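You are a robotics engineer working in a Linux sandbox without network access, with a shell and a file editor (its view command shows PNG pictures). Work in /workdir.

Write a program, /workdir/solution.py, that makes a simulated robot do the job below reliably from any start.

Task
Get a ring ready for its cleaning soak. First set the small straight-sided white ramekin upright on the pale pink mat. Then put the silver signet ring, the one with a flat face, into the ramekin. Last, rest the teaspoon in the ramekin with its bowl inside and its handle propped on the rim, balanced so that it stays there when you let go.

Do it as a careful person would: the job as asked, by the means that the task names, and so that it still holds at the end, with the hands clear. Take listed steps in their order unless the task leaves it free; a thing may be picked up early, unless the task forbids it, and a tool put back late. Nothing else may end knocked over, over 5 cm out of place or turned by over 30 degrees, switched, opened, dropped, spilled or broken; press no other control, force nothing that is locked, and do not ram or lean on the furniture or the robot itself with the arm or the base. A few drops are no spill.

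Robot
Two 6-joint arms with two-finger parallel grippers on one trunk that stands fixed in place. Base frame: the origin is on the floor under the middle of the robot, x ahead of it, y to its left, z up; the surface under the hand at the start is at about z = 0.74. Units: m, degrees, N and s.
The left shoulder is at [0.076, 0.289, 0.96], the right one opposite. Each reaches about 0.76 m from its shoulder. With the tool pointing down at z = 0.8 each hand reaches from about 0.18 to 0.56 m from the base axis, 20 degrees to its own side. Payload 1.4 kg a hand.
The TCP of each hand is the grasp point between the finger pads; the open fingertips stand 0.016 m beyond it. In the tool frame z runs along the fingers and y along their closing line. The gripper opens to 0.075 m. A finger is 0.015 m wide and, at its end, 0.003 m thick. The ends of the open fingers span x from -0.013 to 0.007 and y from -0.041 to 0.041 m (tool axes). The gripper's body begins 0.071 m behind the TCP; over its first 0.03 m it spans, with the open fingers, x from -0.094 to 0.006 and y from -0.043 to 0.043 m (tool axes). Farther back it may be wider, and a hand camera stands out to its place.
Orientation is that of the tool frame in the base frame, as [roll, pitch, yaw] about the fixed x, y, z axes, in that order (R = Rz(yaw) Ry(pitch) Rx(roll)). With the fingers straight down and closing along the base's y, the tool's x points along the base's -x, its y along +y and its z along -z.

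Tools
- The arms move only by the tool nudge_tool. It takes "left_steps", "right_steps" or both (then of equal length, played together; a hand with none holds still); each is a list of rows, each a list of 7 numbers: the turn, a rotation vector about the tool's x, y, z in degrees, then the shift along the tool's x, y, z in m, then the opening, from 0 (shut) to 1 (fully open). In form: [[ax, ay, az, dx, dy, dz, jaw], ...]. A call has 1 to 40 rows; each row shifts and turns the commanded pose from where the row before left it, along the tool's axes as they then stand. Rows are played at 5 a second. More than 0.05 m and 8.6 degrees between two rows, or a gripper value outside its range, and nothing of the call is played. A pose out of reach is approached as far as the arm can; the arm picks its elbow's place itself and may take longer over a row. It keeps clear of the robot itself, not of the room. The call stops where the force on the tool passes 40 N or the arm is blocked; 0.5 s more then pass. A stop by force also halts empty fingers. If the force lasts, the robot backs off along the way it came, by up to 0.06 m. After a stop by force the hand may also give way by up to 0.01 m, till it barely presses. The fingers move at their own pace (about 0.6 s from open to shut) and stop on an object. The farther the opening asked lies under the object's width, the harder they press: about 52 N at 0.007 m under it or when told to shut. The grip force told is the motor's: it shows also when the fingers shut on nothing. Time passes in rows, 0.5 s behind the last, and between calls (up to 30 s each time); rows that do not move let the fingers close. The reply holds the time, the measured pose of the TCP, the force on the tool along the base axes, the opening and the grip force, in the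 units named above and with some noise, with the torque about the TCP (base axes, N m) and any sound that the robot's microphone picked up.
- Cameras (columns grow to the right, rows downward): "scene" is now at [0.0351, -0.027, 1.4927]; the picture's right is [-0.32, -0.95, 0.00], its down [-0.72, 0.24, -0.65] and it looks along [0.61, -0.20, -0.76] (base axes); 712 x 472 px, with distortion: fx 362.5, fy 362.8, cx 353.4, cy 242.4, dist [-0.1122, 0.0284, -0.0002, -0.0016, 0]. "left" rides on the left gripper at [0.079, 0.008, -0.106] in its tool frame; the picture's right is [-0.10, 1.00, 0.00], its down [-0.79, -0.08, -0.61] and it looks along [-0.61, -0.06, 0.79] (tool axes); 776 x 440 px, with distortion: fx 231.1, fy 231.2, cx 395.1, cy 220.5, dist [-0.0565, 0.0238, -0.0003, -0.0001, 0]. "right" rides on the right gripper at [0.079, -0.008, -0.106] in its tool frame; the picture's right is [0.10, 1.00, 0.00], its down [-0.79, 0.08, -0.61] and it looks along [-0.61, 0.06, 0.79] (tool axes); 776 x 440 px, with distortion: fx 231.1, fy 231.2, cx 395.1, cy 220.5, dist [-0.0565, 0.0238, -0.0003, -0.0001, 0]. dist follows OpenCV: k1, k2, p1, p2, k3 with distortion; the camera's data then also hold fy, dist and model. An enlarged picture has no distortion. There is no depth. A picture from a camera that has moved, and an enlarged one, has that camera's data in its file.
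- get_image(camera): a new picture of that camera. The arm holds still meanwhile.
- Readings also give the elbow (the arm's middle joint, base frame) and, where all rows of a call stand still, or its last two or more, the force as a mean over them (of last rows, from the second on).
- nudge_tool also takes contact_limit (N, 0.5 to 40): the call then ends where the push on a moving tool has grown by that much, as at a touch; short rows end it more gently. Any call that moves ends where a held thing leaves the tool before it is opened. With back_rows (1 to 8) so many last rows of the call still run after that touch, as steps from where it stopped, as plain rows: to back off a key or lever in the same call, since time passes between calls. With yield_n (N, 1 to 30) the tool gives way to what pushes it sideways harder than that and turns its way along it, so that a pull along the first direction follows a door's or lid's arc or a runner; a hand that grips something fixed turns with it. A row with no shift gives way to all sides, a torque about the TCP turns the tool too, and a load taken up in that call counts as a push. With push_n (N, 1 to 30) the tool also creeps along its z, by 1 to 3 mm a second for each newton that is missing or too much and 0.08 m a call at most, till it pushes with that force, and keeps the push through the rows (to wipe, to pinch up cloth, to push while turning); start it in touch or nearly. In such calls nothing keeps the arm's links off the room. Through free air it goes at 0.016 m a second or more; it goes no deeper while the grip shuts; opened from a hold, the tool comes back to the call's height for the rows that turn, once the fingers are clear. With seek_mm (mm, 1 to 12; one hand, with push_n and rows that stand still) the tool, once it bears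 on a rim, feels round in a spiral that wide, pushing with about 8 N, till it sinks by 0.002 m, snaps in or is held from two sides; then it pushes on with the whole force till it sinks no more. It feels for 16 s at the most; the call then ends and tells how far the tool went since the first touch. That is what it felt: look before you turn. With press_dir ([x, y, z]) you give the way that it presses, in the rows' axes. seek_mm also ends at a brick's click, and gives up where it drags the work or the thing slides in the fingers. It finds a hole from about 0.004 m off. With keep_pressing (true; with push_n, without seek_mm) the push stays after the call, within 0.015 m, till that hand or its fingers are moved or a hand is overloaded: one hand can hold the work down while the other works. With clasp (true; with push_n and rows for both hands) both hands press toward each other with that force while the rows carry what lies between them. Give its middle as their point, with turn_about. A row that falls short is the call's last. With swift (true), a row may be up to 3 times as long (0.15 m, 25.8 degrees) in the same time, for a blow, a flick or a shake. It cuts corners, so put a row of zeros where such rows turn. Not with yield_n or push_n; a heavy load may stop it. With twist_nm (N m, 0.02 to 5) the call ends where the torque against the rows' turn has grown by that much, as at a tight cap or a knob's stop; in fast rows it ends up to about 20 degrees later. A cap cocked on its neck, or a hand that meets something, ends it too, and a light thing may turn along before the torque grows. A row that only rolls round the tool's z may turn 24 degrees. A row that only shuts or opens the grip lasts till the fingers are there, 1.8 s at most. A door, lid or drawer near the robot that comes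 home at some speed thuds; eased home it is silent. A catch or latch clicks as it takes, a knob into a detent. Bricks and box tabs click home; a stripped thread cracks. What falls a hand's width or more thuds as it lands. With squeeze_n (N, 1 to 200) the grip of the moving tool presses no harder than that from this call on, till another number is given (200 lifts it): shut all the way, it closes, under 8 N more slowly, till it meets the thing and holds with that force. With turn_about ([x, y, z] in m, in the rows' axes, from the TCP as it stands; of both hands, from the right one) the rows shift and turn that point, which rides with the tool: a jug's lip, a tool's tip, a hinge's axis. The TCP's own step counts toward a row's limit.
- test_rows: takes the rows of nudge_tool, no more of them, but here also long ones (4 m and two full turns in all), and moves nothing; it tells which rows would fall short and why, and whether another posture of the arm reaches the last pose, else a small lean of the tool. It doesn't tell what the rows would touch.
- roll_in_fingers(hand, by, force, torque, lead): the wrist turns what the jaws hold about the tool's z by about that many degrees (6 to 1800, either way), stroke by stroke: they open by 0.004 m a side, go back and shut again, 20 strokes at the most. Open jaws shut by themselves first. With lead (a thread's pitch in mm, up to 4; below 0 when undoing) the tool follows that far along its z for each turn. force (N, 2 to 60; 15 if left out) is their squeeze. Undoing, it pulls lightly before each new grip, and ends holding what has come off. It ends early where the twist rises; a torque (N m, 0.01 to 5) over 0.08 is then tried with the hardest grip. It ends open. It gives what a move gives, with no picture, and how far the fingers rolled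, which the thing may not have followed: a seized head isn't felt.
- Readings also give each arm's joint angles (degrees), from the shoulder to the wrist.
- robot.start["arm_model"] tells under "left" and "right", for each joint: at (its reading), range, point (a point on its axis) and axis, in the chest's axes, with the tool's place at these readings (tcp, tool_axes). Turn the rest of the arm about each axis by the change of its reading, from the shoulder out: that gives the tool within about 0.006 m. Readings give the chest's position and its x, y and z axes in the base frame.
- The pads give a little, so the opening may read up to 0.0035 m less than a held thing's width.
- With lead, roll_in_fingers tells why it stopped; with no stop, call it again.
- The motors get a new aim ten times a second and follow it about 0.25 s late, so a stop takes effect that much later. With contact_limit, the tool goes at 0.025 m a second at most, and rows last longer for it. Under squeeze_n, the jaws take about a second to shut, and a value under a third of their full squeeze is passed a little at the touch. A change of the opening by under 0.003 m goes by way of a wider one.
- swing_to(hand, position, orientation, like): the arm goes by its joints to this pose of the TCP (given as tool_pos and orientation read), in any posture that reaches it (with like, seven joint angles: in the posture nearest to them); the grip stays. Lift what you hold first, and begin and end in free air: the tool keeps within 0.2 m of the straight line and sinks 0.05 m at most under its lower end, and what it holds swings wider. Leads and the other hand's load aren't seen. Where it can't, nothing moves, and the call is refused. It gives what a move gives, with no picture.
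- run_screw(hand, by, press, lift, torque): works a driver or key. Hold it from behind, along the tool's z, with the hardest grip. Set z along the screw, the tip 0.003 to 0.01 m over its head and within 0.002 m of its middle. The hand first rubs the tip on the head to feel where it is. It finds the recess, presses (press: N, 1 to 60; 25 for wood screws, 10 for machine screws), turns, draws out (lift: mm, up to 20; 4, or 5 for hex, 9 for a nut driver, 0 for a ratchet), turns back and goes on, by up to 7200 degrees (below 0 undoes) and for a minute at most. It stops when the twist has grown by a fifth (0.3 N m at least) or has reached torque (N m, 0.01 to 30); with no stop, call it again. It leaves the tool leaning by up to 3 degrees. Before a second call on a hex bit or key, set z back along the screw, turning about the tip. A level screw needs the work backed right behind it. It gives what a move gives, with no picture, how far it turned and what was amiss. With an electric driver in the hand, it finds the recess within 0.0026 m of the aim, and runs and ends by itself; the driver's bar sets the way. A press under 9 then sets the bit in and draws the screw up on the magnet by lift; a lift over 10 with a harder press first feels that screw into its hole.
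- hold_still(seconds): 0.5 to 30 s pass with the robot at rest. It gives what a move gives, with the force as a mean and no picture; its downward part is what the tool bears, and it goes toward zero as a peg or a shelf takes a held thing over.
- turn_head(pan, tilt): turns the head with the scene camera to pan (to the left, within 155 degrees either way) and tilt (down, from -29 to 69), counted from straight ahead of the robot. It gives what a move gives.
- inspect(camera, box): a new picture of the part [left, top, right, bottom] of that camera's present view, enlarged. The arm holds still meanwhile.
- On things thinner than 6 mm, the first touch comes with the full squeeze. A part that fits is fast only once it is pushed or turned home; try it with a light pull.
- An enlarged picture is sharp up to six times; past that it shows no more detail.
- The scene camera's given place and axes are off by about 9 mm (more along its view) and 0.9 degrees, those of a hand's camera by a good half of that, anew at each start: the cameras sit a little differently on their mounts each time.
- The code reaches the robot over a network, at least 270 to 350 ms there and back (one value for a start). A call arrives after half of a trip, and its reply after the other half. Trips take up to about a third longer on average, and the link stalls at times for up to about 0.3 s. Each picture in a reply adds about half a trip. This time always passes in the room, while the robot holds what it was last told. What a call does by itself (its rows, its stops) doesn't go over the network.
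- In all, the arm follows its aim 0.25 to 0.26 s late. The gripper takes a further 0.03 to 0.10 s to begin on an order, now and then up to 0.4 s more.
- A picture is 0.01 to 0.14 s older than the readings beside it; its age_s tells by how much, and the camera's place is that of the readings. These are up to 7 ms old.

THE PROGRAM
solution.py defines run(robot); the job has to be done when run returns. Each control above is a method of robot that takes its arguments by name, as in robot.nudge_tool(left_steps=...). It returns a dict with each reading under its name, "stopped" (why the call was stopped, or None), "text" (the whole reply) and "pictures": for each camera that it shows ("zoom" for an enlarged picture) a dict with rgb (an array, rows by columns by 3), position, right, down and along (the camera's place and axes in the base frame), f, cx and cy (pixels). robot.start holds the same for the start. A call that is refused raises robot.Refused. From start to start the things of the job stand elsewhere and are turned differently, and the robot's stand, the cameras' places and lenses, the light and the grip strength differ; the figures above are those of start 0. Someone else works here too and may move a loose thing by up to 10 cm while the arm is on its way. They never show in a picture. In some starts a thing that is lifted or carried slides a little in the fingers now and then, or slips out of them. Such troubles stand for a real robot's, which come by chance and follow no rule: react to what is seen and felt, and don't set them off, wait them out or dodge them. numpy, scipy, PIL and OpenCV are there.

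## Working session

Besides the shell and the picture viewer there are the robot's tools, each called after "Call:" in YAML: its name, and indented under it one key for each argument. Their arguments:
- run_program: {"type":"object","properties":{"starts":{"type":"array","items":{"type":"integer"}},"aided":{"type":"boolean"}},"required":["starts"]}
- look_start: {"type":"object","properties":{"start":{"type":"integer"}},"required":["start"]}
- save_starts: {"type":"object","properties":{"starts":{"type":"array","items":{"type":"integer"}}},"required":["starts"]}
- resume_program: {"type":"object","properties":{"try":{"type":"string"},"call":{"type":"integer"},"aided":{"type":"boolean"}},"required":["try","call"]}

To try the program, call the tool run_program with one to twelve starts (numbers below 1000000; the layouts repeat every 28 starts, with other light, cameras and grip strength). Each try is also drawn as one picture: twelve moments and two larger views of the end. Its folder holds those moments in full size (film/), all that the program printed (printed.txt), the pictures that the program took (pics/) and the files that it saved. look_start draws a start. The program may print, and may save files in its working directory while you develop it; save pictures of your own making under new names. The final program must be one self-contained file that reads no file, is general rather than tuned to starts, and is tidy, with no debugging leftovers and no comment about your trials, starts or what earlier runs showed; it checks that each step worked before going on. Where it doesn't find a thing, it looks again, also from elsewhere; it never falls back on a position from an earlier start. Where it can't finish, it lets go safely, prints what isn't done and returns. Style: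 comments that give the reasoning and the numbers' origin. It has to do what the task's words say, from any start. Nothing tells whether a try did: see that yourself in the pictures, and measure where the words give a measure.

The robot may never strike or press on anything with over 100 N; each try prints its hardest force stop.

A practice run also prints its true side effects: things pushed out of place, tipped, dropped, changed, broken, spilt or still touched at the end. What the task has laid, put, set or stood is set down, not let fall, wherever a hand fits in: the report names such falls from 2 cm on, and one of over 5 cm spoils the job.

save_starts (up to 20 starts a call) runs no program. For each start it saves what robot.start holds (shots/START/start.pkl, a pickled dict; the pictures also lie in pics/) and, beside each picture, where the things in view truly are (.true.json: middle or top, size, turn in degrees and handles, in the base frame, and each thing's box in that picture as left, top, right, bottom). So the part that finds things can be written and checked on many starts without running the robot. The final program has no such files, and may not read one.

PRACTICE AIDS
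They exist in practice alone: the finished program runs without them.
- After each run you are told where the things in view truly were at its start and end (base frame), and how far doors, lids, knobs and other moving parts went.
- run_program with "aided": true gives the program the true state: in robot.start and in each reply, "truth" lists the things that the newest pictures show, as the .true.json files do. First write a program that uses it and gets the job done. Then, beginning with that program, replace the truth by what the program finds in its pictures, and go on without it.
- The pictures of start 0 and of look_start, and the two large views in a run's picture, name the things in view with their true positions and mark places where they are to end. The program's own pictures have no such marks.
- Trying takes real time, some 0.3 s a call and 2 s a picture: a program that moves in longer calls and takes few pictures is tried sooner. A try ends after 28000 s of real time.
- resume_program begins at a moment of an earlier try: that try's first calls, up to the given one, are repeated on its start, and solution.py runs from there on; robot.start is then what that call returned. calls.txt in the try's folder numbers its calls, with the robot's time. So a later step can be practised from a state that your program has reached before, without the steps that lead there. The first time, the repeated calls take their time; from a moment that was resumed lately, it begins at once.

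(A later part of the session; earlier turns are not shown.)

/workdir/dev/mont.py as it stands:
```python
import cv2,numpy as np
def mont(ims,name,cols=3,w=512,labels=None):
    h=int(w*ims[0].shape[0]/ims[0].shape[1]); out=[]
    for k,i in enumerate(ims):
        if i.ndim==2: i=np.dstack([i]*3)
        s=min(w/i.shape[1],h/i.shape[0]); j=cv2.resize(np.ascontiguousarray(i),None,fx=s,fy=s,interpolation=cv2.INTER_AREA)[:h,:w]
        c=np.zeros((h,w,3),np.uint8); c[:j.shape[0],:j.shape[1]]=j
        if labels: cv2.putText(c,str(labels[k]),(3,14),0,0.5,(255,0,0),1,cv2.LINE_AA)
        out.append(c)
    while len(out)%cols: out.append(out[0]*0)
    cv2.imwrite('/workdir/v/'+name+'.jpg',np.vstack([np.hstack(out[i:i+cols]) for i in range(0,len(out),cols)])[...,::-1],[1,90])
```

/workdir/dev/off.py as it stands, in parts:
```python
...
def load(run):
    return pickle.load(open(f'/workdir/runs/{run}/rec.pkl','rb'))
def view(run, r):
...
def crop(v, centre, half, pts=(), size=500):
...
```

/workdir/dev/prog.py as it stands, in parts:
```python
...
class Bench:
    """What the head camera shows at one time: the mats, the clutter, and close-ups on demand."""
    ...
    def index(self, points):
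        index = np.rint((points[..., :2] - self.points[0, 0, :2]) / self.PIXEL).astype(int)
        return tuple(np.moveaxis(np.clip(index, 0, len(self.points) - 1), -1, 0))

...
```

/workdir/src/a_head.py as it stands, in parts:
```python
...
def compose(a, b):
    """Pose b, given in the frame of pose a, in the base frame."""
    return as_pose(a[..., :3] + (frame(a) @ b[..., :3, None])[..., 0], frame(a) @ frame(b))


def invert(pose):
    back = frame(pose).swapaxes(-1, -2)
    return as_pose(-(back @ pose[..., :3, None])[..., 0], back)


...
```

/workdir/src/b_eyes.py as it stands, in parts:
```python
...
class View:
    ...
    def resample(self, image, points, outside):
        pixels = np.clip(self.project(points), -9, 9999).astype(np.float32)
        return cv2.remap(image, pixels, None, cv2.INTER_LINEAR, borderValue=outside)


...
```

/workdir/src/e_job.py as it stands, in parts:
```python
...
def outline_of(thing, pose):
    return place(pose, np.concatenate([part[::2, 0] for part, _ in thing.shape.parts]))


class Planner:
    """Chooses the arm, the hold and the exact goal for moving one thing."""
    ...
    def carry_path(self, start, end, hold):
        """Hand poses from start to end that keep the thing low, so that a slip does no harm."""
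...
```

View /workdir/runs/014_start6/film.png

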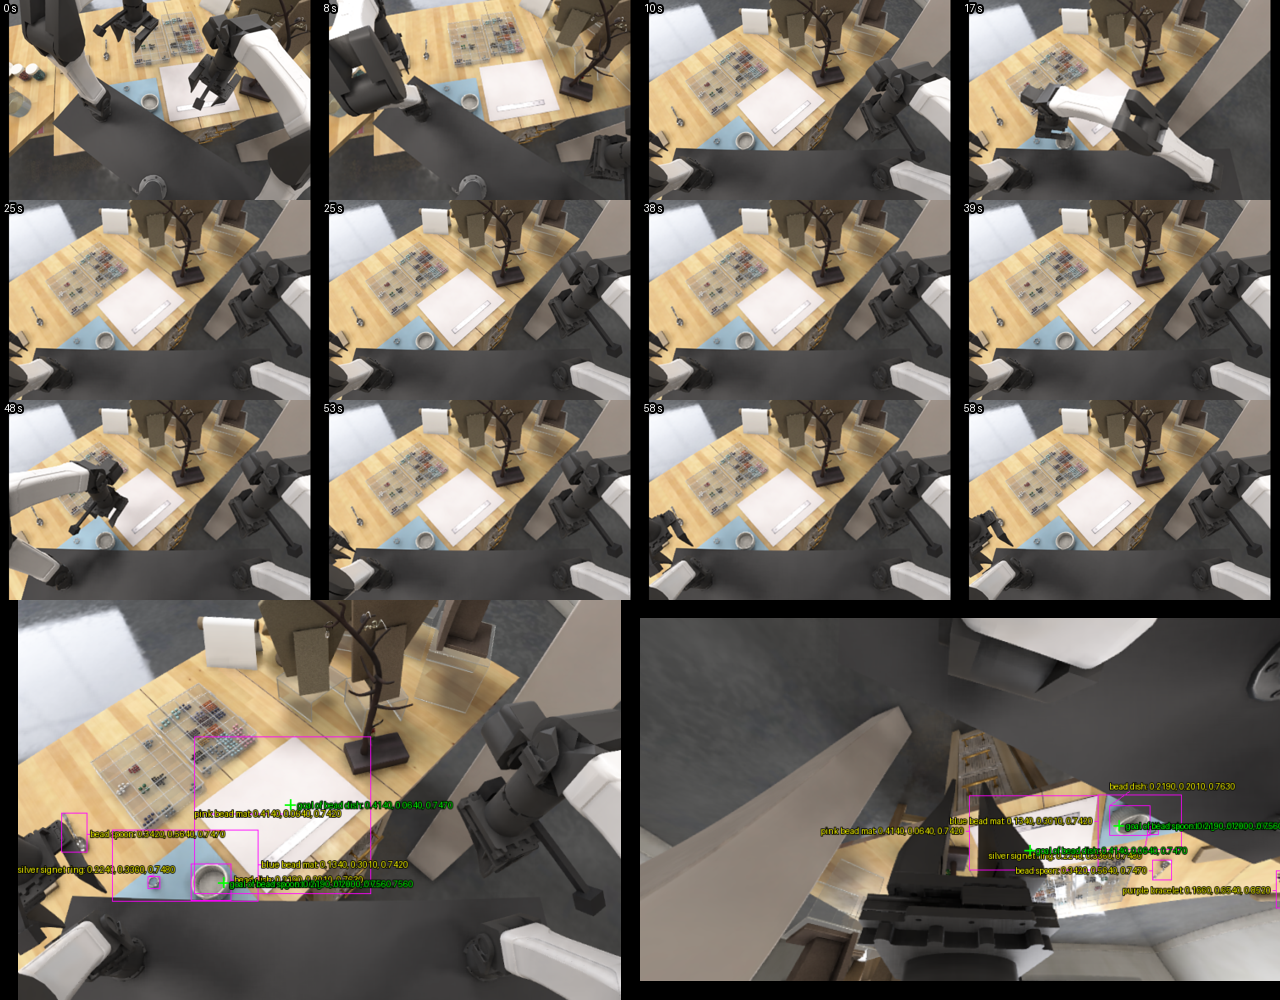

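```bash
cd /workdir; grep -v "  pic \|anywhere" runs/014_start9/out.txt | cut -c1-150 | awk '/TRANSFER spoon/{f=1} f' | head -64
```

```text
   70 c42 TRANSFER spoon (550.4 108.0 740.0 | 340 0 0)
   70 c42   ROUTE spoon None
   70 c42   ROUTE spoon ('left', 'hold', '(50.0 0.0 2.5 | 0 25 0)', 'goal', '(385.5 -131.1 744.0 | 340 0 0)')
   82 c43   move left (597.1 91.7 801.0 | -20 25 0) err (-0.3 0.8 -1.0 | -0 0 0) F [-5.4, 2.1, 0.7] w 0.0746
   82 c44   locate left 87 shift [ 7.4  4.9 -0.3] skew [1.3 2.1 0.6]
   82 c44   fit spoon2 0.71 (552.4 115.2 740.0 | 340 0 0)
   84 c45   grip 0.026 -> 0.0257 (595.9 94.2 800.7 | -20 23 -1)
   86 c46   move left (601.3 99.6 769.1 | -19 25 0) err (1.7 1.0 2.1 | 0 0 0) F [-4.6, 1.2, 3.6] w 0.0257
   86 c47   fit spoon2 0.72 (553.4 116.2 740.0 | 340 0 0)
   89 c48   move left (600.5 98.9 744.7 | -20 25 -0) err (-0.1 -0.6 2.2 | -0 0 -0) F [-1.5, 1.2, 3.8] w 0.0257
   90 c49   touched (600.6 99.0 744.5 | -20 25 -0) err (0.0 -0.5 2.0 | -0 0 -0) F [-2.8, 1.1, 3.9]
   92 c50       TRUE spoon (0.588, 0.095, 0.747) 160.0 1
   92 c50   grip 0 -> 0.0051 (600.2 97.0 744.5 | -20 25 -1)
   97 c51       TRUE spoon (0.42, -0.144, 0.762) 160.0 1
   97 c51   move left (429.5 -145.6 761.1 | -20 25 0) err (-3.0 2.5 -3.4 | -0 -0 0) F [-6.3, 10.5, 0.1] w 0.0051
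   97 c52   locate left 111 shift [11.6  3.5 -3.2] skew [ 1.6 -0.   0.6]
   99 c53       TRUE spoon (0.418, -0.146, 0.751) 160.0 1
   99 c53   move left (432.7 -148.3 747.9 | -20 25 0) err (0.2 -0.1 1.4 | -0 0 0) F [1.6, -3.3, 3.2] w 0.0051
  100 c54       TRUE spoon (0.419, -0.146, 0.751) 160.0 1
  100 c54   touched (432.7 -148.3 747.6 | -20 25 0) err (0.2 -0.1 1.1 | -0 0 0) F [1.1, -1.1, 4.0]
  101 c55       TRUE spoon (0.419, -0.146, 0.751) 160.0 0
  101 c55   grip 0.026 -> 0.0258 (432.5 -147.9 748.4 | -20 25 0)
  104 c56   move left (432.8 -147.6 821.0 | -20 26 0) err (0.3 0.3 2.0 | -0 0 -0) F [-3.8, 5.4, -1.8] w 0.0258
  104 c56 STEP False 1
  110 c57   move left (121.1 408.4 952.6 | 60 -1 0) err (-1.2 -0.0 -2.4 | -0 -1 0) F [-1.7, -2.2, -1.9] w 0.0201
  110 c58 BENCH 343 (365.6 114.7 744.0 | 89 0 0) (395.4 -250.6 744.0 | 88 0 0)
  110 c59   fit ramekin 0.68 (390.4 -231.3 744.0 | 0 0 0)
  110 c60   fit spoon2 0.14 (377.6 -224.7 756.0 | -87 19 0)
  110 c60   fit spoon2 0.15 (398.8 -222.4 788.0 | 114 -22 0)
  110 c60   fit ring 0.63 (389.2 -230.3 752.0 | 0 0 0)
  110 c60   fit spoon2 0.80 (380.1 -133.0 744.0 | 340 0 0)
  110 c60 TRANSFER spoon (380.1 -133.0 744.0 | 340 0 0)
  110 c60   ROUTE spoon ('right', 'hold', '(64.0 0.0 -0.0 | 0 0 0)', 'goal', '(385.6 -232.6 756.0 | 15 19 0)')
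  117 c61   move right (440.8 -155.0 803.4 | -20 0 0) err (0.5 -0.1 -2.6 | 0 0 0) F [-7.2, -2.0, 1.8] w 0.0744
  117 c62   locate right 127 shift [9.3 1.1 1. ] skew [ 0.9 -2.4  2.2]
  117 c62   fit spoon2 0.60 (382.1 -131.5 744.0 | 340 0 0)
  121 c63   grip 0.026 -> 0.026 (442.3 -155.2 796.8 | -20 -0 0)
  122 c64   move right (442.1 -153.6 770.0 | -20 -0 0) err (-0.0 0.1 -1.0 | -0 -0 0) F [-1.7, 0.3, 0.9] w 0.026
  122 c65   fit spoon2 0.73 (381.6 -129.7 744.0 | 340 0 0)
  125 c66   move right (441.7 -151.9 744.5 | -20 -0 0) err (0.1 0.0 0.5 | -0 -0 0) F [-1.4, -1.3, 3.0] w 0.026
  126 c67   touched (441.6 -151.8 744.5 | -20 -0 0) err (-0.0 0.1 0.5 | -0 -0 0) F [-0.6, -0.5, 5.1]
  128 c68       TRUE spoon (0.418, -0.148, 0.751) 158.0 6
  128 c68   grip 0 -> 0.0061 (440.8 -154.0 744.5 | -20 -0 -1)
  131 c69       TRUE spoon (0.419, -0.217, 0.823) -167.0 21
  131 c69   move right (444.6 -215.4 818.4 | 15 19 -0) err (0.5 1.5 -1.4 | 0 0 -0) F [6.1, 1.9, -0.7] w 0.0061
  131 c70   locate right 178 shift [8.  0.5 5.2] skew [ 0.3 -2.8  2.3]
  131 c70   fit ramekin 0.55 (391.4 -230.3 744.0 | 0 0 0)
  131 c70   fit spoon1 0.76 (394.7 -227.2 791.1 | 12 31 0)
  131 c70   HOLD (59.1 0.7 1.0 | 3 -12 1)
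  136 c71       TRUE ramekin (0.384, -0.228, 0.762) 12.0 0
  136 c71       TRUE spoon (0.42, -0.217, 0.778) -164.0 10
  136 c71   move right (442.2 -214.7 776.3 | 18 7 -0) err (2.2 1.9 1.1 | 0 0 0) F [3.8, 0.6, 3.8] w 0.0061
  137 c72       TRUE ramekin (0.384, -0.228, 0.761) 12.0 0
  137 c72       TRUE spoon (0.42, -0.217, 0.778) -162.0 17
  137 c72   grip 0.026 -> 0.0261 (441.7 -214.5 775.4 | 18 7 -0)
  138 c73   move right (441.4 -213.8 817.3 | 18 7 -0) err (-0.4 0.7 -1.7 | 0 -0 -0) F [0.5, 0.2, -2.5] w 0.0261
  138 c73 STEP False 1
  142 c74   move right (176.7 -255.1 954.2 | 20 0 0) err (-0.8 2.1 -0.8 | -0 0 0) F [1.7, -0.5, 1.5] w 0.02
  142 c75 BENCH 341 (365.0 114.1 744.0 | 89 0 0) (395.0 -251.3 744.0 | 88 0 0)
  142 c76   fit ramekin 0.66 (389.7 -232.6 744.0 | 0 0 0)
  142 c77   fit spoon2 0.60 (385.4 -234.9 756.0 | 19 19 0)
  142 c77   fit spoon2 0.28 (392.2 -237.3 788.0 | 29 -22 0)
  142 c77   fit ring 0.33 (396.7 -241.1 752.0 | 0 0 0)
  142 c77 STEP True 0
```

View /workdir/runs/014_start9/film.png

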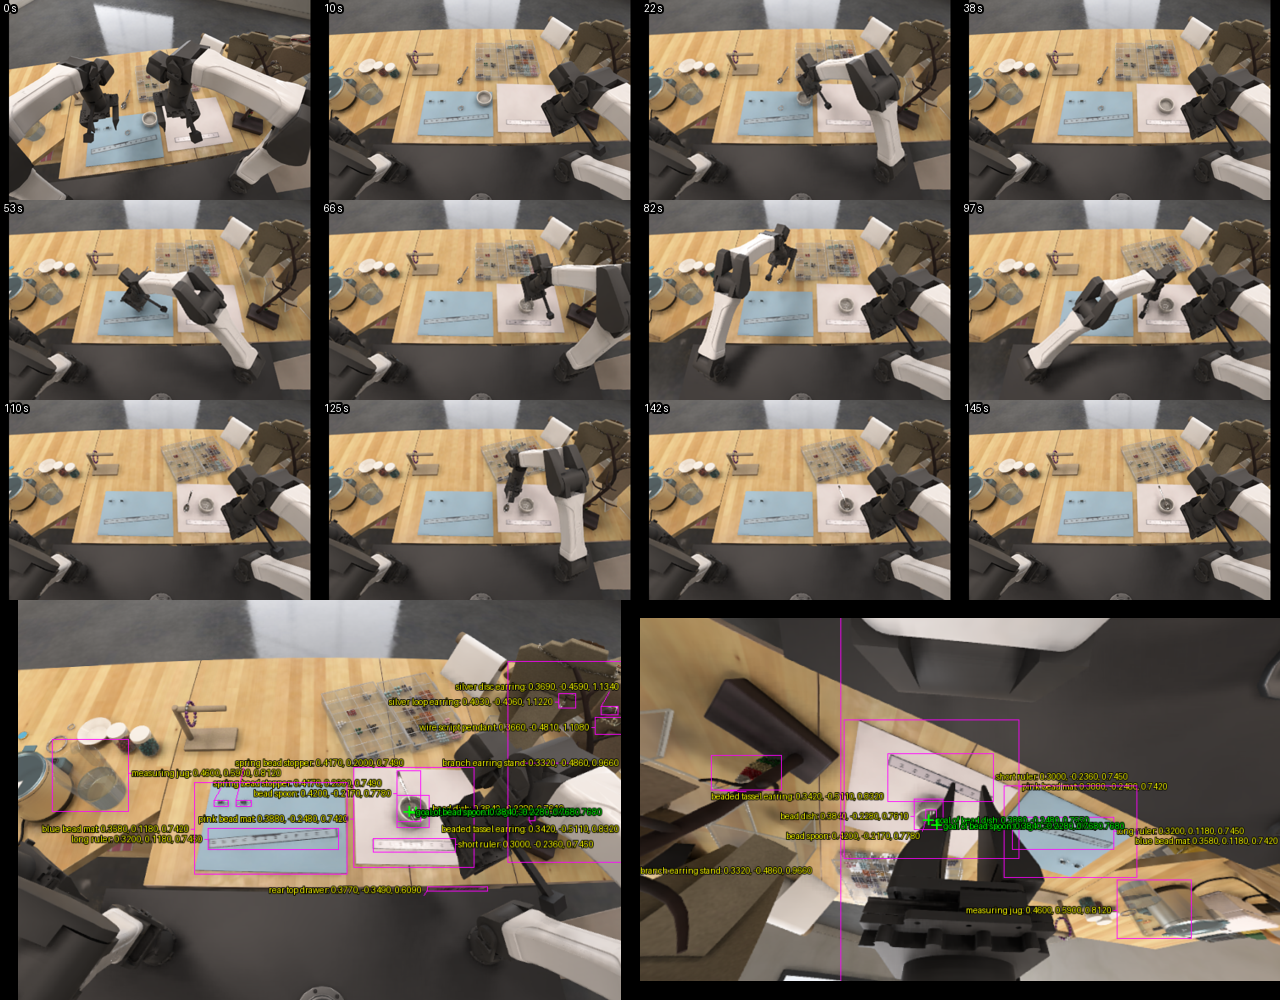

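```bash
cd /workdir; cat >> dev/off.py <<'E'
class FakeRobot:
    def __init__(s,run,r):
        s.p=dict(r['pic']); s.p['rgb']=cv2.imread(f'/workdir/runs/{run}/im/%03d.jpg'%r['n'])[...,::-1]
    def get_image(s,camera): return {'pictures':{'scene':s.p}}
def bench(run,r): return P.Bench(FakeRobot(run,r))
def topview(b,pts=()):
    im=b.view.resample(b.view.rgb,b.points,0); im[b.high]=im[b.high]*0.6+[100,0,0]; im[b.low]=im[b.low]*0.6+[0,0,100]
    im=im.astype(np.uint8)
    for k,q in enumerate(pts): im[b.index(q.reshape(-1,3))]=[(0,255,0),(255,255,0),(255,0,255)][k%3]
    return im[230:620,80:650][::-1,::-1]
E
cat > /tmp/t.py <<'E'
import sys; sys.path.insert(0,'/workdir/dev')
from off import *
run='014_start9'; R=load(run); S=[r for r in R if r['name']=='scene scene']; print([r['n'] for r in S])
b=bench(run,S[2]); pose=np.array([.5534,.1162,.74,340,0,0]); hold=np.array([.05,0,.0025,0,25,0]); goal=np.array([.3855,-.1311,.744,340,0,0])
pl=P.Planner([],b,P.SPOON,pose,np.array([.39,-.23,.744,0,0,0]))
path=pl.carry_path(P.compose(pose,hold),P.compose(goal,hold),hold); print(path[:,:3]*1e3)
ims=[topview(b,[P.outline_of(P.SPOON,P.compose(path,P.invert(hold))),path[:,:3]]),topview(bench(run,S[3]))]
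mont(ims,'b',2,760)
ims=[];lab=[]
for run in ('014_start9','014_start0','014_start26'):
    for r in load(run):
        f=r.get('fits',[])
        if any(x[0]=='spoon1' for x in f):
            v=view(run,r); ims.append(crop(v,f[-1][1]+[.012,0,0,0,0,0],85,[x[3] for x in f])); lab.append(run); print(run,r['n'],f[-1][1:3],r['truth']['spoon'],r['truth']['ramekin'],f[0][1],r['cam'][2])
mont(ims,'a',3,500,lab)
E
python3 /tmp/t.py
```

```text
[0, 5, 12, 20, 26]
[[ 600.3846   99.099   785.5   ]
 [ 589.8909   83.6427  785.75  ]
 [ 579.3971   68.1865  786.    ]
 [ 568.9034   52.7302  786.25  ]
 [ 558.4096   37.274   786.5   ]
 [ 547.9159   21.8177  786.75  ]
 [ 537.4221    6.3615  787.    ]
 [ 526.9284   -9.0948  787.25  ]
 [ 516.4346  -24.551   787.5   ]
 [ 505.9409  -40.0073  787.75  ]
 [ 495.4471  -55.4635  788.    ]
 [ 484.9534  -70.9198  788.25  ]
 [ 474.4596  -86.376   788.5   ]
 [ 463.9659 -101.8323  788.75  ]
 [ 453.4721 -117.2885  764.    ]
 [ 442.9784 -132.7448  764.25  ]
 [ 432.4846 -148.201   764.5   ]]
014_start9 25 (array([ 0.3947, -0.2272,  0.7911, 12.3955, 31.3664,  0.2424]), np.float64(0.7568384601974559)) ((0.419, -0.217, 0.823), -167.0, 21) ((0.384, -0.228, 0.761), 12.0, 0) [ 0.3914 -0.2303  0.744   0.      0.      0.    ] [ 0.4432 -0.2159  0.8227 15.2259 19.3538 -0.7523]
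014_start0 26 (array([ 0.4389, -0.2522,  0.7968, -1.0386, 17.3584,  1.7659]), np.float64(0.7563063464556569)) ((0.474, -0.262, 0.816), 179.0, 17) ((0.443, -0.267, 0.761), 69.0, 0) [ 0.4504 -0.2587  0.744   0.      0.      0.    ] [ 0.5019 -0.2529  0.8165 -0.0838 17.3854  1.4673]
014_start26 38 (array([ 0.3618, -0.1918,  0.8035, 14.5341, 19.1572, -2.1887]), np.float64(0.7876341314963814)) ((0.4, -0.176, 0.823), -164.0, 20) ((0.364, -0.184, 0.761), -84.0, 0) [ 0.3668 -0.1881  0.744   0.      0.      0.    ] [ 0.4219 -0.1753  0.8251 15.4797 19.1183 -2.5165]
```

View /workdir/v/b.jpg

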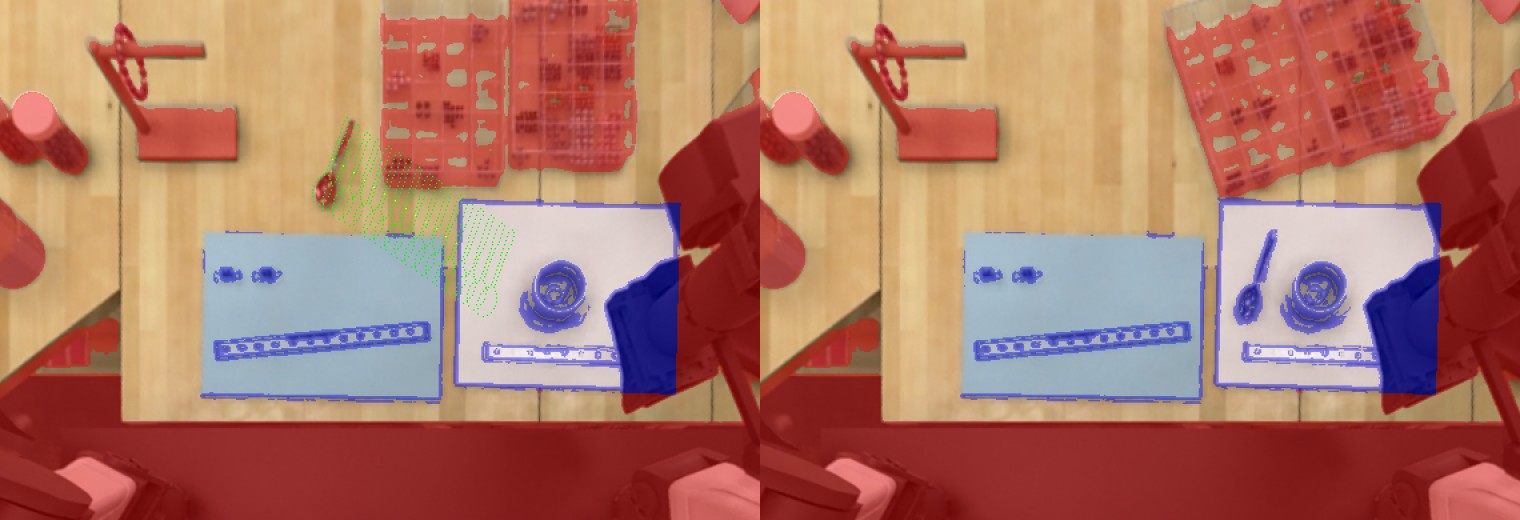

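View /workdir/v/a.jpg

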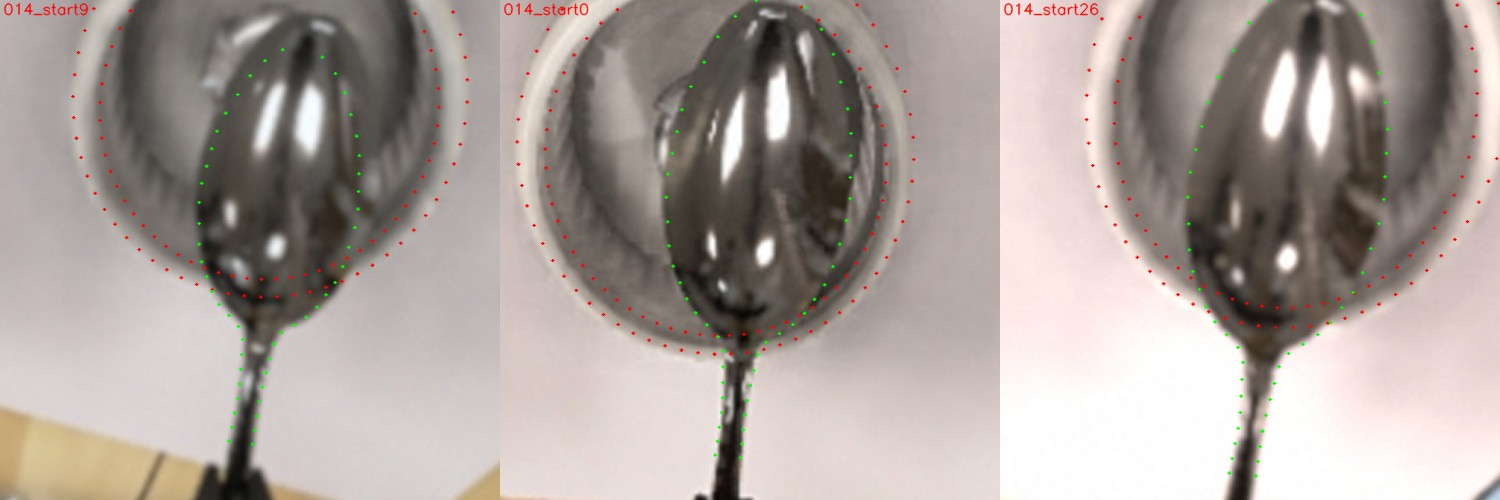

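```bash
cd /workdir; grep -v "  pic \|anywhere\|fit spoon2 0.[0-3]" runs/014_start26/out.txt | cut -c1-140 | awk '/TRANSFER ring/{f=1} f' | head -84; echo; grep  "ROUTE\|touched\|locate\|TRANS" runs/014_start0/out.txt | cut -c1-140
```

```text
   36 c23 TRANSFER ring (450.5 116.0 744.0 | 0 0 0)
   36 c23   ROUTE ring ('left', 'hold', '(0.0 0.0 2.5 | 330 25 0)', 'goal', '(365.4 -190.6 752.0 | 330 0 0)')
   45 c24   move left (449.7 115.4 802.6 | -30 25 -0) err (-0.8 -0.6 0.6 | 0 -0 -0) F [-3.8, 1.1, 1.5] w 0.0751
   45 c25       TRUE ring (0.417, 0.136, 0.748) 156.0 0
   45 c25   locate left 138 shift [ 5.6 -1.2 -3.2] skew [ 2.2  1.6 -1.8]
   45 c25   fit ring 0.72 (440.2 122.8 744.0 | 0 0 0)
   47 c26       TRUE ring (0.368, 0.157, 0.748) 150.0 0
   47 c26   grip 0.042 -> 0.0421 (451.9 117.2 796.0 | -30 24 1)
   48 c27   move left (440.9 122.1 766.6 | -30 25 -0) err (0.7 -0.7 -0.4 | -0 0 -0) F [-2.4, 0.9, 3.5] w 0.0421
   48 c28   fit ring 0.04 (440.2 127.5 744.0 | 0 0 0)
   48 c28   SETBACK in confirm the ring is not where it was
   51 c29   move left (439.5 122.1 816.5 | -30 25 -0) err (-1.4 0.0 -2.5 | -0 -0 -0) F [-0.3, 0.4, -2.2] w 0.0421
   56 c30   move left (122.5 406.5 955.1 | 60 -0 0) err (-0.0 -1.7 0.1 | -0 -0 0) F [0.7, -1.0, -0.8] w 0.0197
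   56 c31 BENCH 280 (361.5 111.2 744.0 | 89 0 0) (371.9 -210.0 744.0 | -1 0 0)
   56 c32   fit ramekin 0.62 (365.9 -191.3 744.0 | 0 0 0)
   56 c33   fit ring 0.17 (371.4 -201.1 752.0 | 0 0 0)
   56 c34   fit ring 0.67 (367.6 148.6 744.0 | 0 0 0)
   56 c34 TRANSFER ring (367.6 148.6 744.0 | 0 0 0)
   56 c34   ROUTE ring ('right', 'hold', '(0.0 0.0 2.1 | 60 20 0)', 'goal', '(365.9 -191.3 752.0 | 315 0 0)')
   64 c35   move right (364.2 147.9 796.5 | 60 19 0) err (-3.4 -0.8 -5.5 | 0 -1 0) F [-8.4, -11.2, -0.3] w 0.0752
   64 c36   locate right 102 shift [ 0.9 -0.6  3.7] skew [ 1.6 -2.5  1.4]
   64 c36   fit ring 0.63 (372.9 149.6 744.0 | 0 0 0)
   67 c37   grip 0.042 -> 0.042 (361.2 150.7 793.2 | 60 20 1)
   68 c38   move right (374.0 148.6 766.6 | 60 20 -0) err (1.1 -1.0 -0.4 | -0 -0 -0) F [-0.8, -1.4, 2.5] w 0.042
   68 c39   fit ring 0.64 (373.4 149.4 744.0 | 0 0 0)
   70 c40   move right (370.8 147.7 749.0 | 60 19 0) err (-2.6 -1.7 2.9 | 0 -1 0) F [-5.5, -8.4, 4.4] w 0.042
   71 c41   touched (370.9 147.7 748.9 | 60 19 0) err (-2.5 -1.7 2.8 | 0 -1 0) F [-5.7, -7.4, 5.7]
   74 c42       TRUE ring (0.378, 0.152, 0.748) 142.0 2
   74 c42   TEXT stopped in row 1 (right hand): the held thing left the tool; the commanded pose is now the measured one
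   74 c42   SETBACK in grip the right arm stopped: stopped in row 1 (right hand): the held thing left the tool; the commanded pose is now th
   75 c43       TRUE ring (0.382, 0.149, 0.748) 143.0 0
   75 c43   grip 0.042 -> 0.0418 (372.8 153.4 751.9 | 60 21 0)
   77 c44       TRUE ring (0.382, 0.149, 0.748) 142.0 0
   77 c44   move right (372.2 153.8 815.0 | 60 21 0) err (-0.6 0.5 -4.0 | 0 -0 -0) F [6.0, 7.7, -1.2] w 0.0418
   82 c45   move right (177.8 -255.7 954.6 | 20 0 -0) err (0.1 1.6 -0.4 | -0 0 -0) F [3.2, -0.2, 2.2] w 0.0197
   82 c46 BENCH 280 (360.6 113.6 744.0 | 89 0 0) (370.8 -208.2 744.0 | -1 0 0)
   82 c47   fit ramekin 0.63 (363.7 -190.1 744.0 | 0 0 0)
   82 c48   fit ring 0.17 (370.9 -198.9 752.0 | 0 0 0)
   82 c49   fit ring 0.67 (381.4 142.2 744.0 | 0 0 0)
   82 c49 TRANSFER ring (381.4 142.2 744.0 | 0 0 0)
   82 c49   ROUTE ring ('right', 'hold', '(0.0 0.0 2.1 | 60 20 0)', 'goal', '(363.7 -190.1 752.0 | 315 0 0)')
   90 c50   move right (377.6 142.4 799.2 | 60 19 -0) err (-3.8 0.2 -2.8 | 0 -1 -0) F [-9.4, -11.5, -0.1] w 0.0751
   90 c51   locate right 105 shift [-0.   1.6  2.9] skew [ 1.5 -2.5  1.4]
   90 c51   fit ring 0.60 (385.6 143.2 744.0 | 0 0 0)
   93 c52   grip 0.042 -> 0.042 (377.9 143.3 793.2 | 61 19 -0)
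   94 c53   move right (388.1 145.6 768.0 | 60 20 -0) err (2.5 2.5 1.0 | 0 0 -0) F [-0.3, 0.0, 1.4] w 0.042
   94 c54   fit ring 0.70 (385.1 143.4 744.0 | 0 0 0)
   97 c55   move right (384.4 143.3 747.9 | 60 20 -0) err (-0.7 -0.1 1.9 | 0 -0 -0) F [-2.7, -3.0, 3.9] w 0.042
   98 c56   touched (384.6 143.1 747.7 | 60 20 -0) err (-0.5 -0.3 1.7 | 0 -0 -0) F [-1.8, -3.3, 4.8]
   99 c57       TRUE ring (0.386, 0.148, 0.749) 147.0 4
   99 c57   grip 0 -> 0.0264 (386.4 143.2 747.9 | 60 20 -0)
  104 c58       TRUE ring (0.366, -0.188, 0.8) 102.0 6
  104 c58   move right (364.4 -189.7 796.7 | 15 20 -0) err (0.7 0.4 -0.4 | 0 0 -0) F [2.2, 0.7, -1.2] w 0.0264
  104 c59   locate right 148 shift [ 3.5 -0.8  5.9] skew [ 0.3 -2.7  1.5]
  104 c59   fit ramekin 0.64 (367.7 -189.4 744.0 | 0 0 0)
  107 c60       TRUE ring (0.367, -0.183, 0.757) 102.0 4
  107 c60   move right (368.6 -187.6 756.3 | 15 20 -0) err (0.9 1.8 1.2 | -0 0 -0) F [0.6, -0.2, 2.3] w 0.0267
  108 c61       TRUE ramekin (0.364, -0.184, 0.761) -84.0 0
  108 c61       TRUE ring (0.367, -0.183, 0.756) 103.0 0
  108 c61   grip 0.0337 -> 0.0339 (368.9 -185.7 756.7 | 15 20 0)
  110 c62   move right (366.2 -185.7 819.0 | 15 20 1) err (-2.7 0.0 -0.0 | 0 -0 0) F [0.7, -0.7, -3.0] w 0.0339
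  110 c62 STEP False 2
  113 c63   move right (176.4 -257.9 956.6 | 20 0 -0) err (-1.3 -0.6 1.6 | 0 0 -0) F [-0.4, 1.3, -1.1] w 0.0203
  113 c64 BENCH 280 (360.9 113.4 744.0 | 89 0 0) (371.2 -208.3 744.0 | -1 0 0)
  113 c65   fit ramekin 0.64 (365.3 -188.7 744.0 | 0 0 0)
  113 c66   fit ring 0.64 (365.1 -187.2 752.0 | 0 0 0)
  113 c68   fit spoon2 0.72 (703.5 177.9 740.0 | 211 0 0)
  113 c68 TRANSFER spoon (703.5 177.9 740.0 | 211 0 0)
  113 c68   ROUTE spoon None
  113 c68   ROUTE spoon ('left', 'hold', '(50.0 0.0 3.9 | 180 40 0)', 'goal', '(400.3 -8.7 744.0 | 100 0 0)')
  124 c69   move left (655.8 146.1 800.0 | 30 40 -0) err (-4.8 -6.2 -2.0 | -1 -0 -0) F [-13.6, 5.2, 0.6] w 0.0752
  124 c70   locate left 0 shift [ 5.6 -1.2 -3.2] skew [ 2.2  1.6 -1.8]
  124 c70   fit spoon2 0.54 (719.0 183.9 740.0 | 210 0 0)
  126 c71   grip 0.026 -> 0.0261 (655.1 146.1 795.2 | 30 40 0)
  128 c72   move left (673.6 152.7 764.0 | 30 40 0) err (-2.1 -6.1 -3.0 | -0 -0 0) F [-9.5, 3.1, 3.1] w 0.0261
  128 c73   fit spoon2 0.56 (712.5 180.4 740.0 | 209 0 0)
  130 c74   move left (667.3 152.3 746.1 | 29 40 0) err (-1.5 -3.9 2.3 | -0 -0 0) F [5.5, -1.7, 3.5] w 0.026
  131 c75   touched (667.3 152.8 745.5 | 29 40 0) err (-1.5 -3.3 1.7 | -0 -0 0) F [-8.3, 2.4, 4.2]
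  133 c76       TRUE spoon (0.662, 0.155, 0.747) 32.0 16
  133 c76   grip 0 -> 0.0049 (670.6 149.8 746.1 | 29 40 -0)
  140 c77       TRUE spoon (0.388, 0.042, 0.765) -77.0 18
  140 c77   move left (389.2 35.3 765.8 | -80 40 -0) err (-2.5 -5.2 -0.0 | -0 -0 -0) F [3.7, -1.6, -2.1] w 0.005
  140 c78       TRUE spoon (0.388, 0.042, 0.766) -77.0 18
  140 c78   locate left 155 shift [ 6.9  1.8 -5.6] skew [ 2.5  0.5 -1.2]

    8 c4   locate left 351 shift [ 9.3  9.4 -0.8] skew [ 1.4 -0.4  0.1]
    8 c4   locate right 352 shift [ 9.9 -0.   0.9] skew [-2.1  1.9 -0.2]
    8 c5 TRANSFER ramekin (474.9 -46.2 744.0 | 0 0 0)
    8 c5   ROUTE ramekin ('right', 'hold', '(-16.5 28.6 14.0 | 30 20 0)', 'goal', '(456.6 -259.7 744.0 | 345 0 0)')
   14 c7   locate right 159 shift [ 9.5 -2.4 -3.5] skew [-2.7  2.2 -0.4]
   25 c14   locate right 163 shift [ 6.5  6.  -3.1] skew [-1.3  3.3 -0.3]
   28 c16   touched (443.0 -227.6 755.7 | 15 19 0) err (-5.1 0.2 -2.3 | -0 -1 0) F [-1.1, 0.0, 4.7]
   35 c23 TRANSFER ring (431.9 156.1 744.0 | 0 0 0)
   35 c23   ROUTE ring ('right', 'hold', '(0.0 0.0 2.5 | 45 25 0)', 'goal', '(448.7 -260.5 752.0 | 315 0 0)')
   43 c25   locate right 101 shift [11.7 -6.2 -6. ] skew [-3.5  1.4 -0.5]
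   50 c30   touched (431.7 155.8 747.7 | 45 24 -0) err (-1.0 -3.3 1.2 | 0 -1 -0) F [-2.0, -3.1, 6.2]
   57 c33   locate right 174 shift [ 6.2  6.4 -4.2] skew [-0.8  3.3 -0.4]
   67 c42 TRANSFER spoon (629.3 122.6 740.0 | 338 0 0)
   67 c42   ROUTE spoon None
   67 c42   ROUTE spoon ('left', 'hold', '(50.0 0.0 3.9 | 0 40 0)', 'goal', '(444.8 20.3 744.0 | 300 0 0)')
   79 c44   locate left 27 shift [ 6.4  9.4 -1.2] skew [ 1.3 -0.4  0.6]
   85 c49   touched (675.3 107.3 743.9 | -22 39 0) err (-1.6 0.1 0.1 | -0 -1 0) F [-7.4, 2.5, 3.3]
   91 c52   locate left 145 shift [10.1 12.8 -2.9] skew [2.3 0.3 1.1]
   94 c54   touched (468.1 -23.0 747.0 | -60 40 -0) err (-1.7 0.0 -0.8 | 0 -0 -0) F [-2.5, 2.2, 5.8]
  105 c61 TRANSFER spoon (441.1 20.1 744.0 | 300 0 0)
  105 c61   ROUTE spoon ('right', 'hold', '(64.0 0.0 -0.0 | 0 0 0)', 'goal', '(445.4 -259.7 756.0 | -0 19 0)')
  113 c63   locate right 186 shift [10.4  0.7 -1.4] skew [-2.2  2.3 -0.1]
  121 c68   touched (473.5 -35.0 745.2 | -61 0 -0) err (-0.9 -1.5 1.2 | -0 0 -0) F [-0.6, -0.8, 4.8]
  129 c71   locate right 148 shift [ 6.7  8.2 -2.9] skew [-0.8  3.4 -0.2]
```

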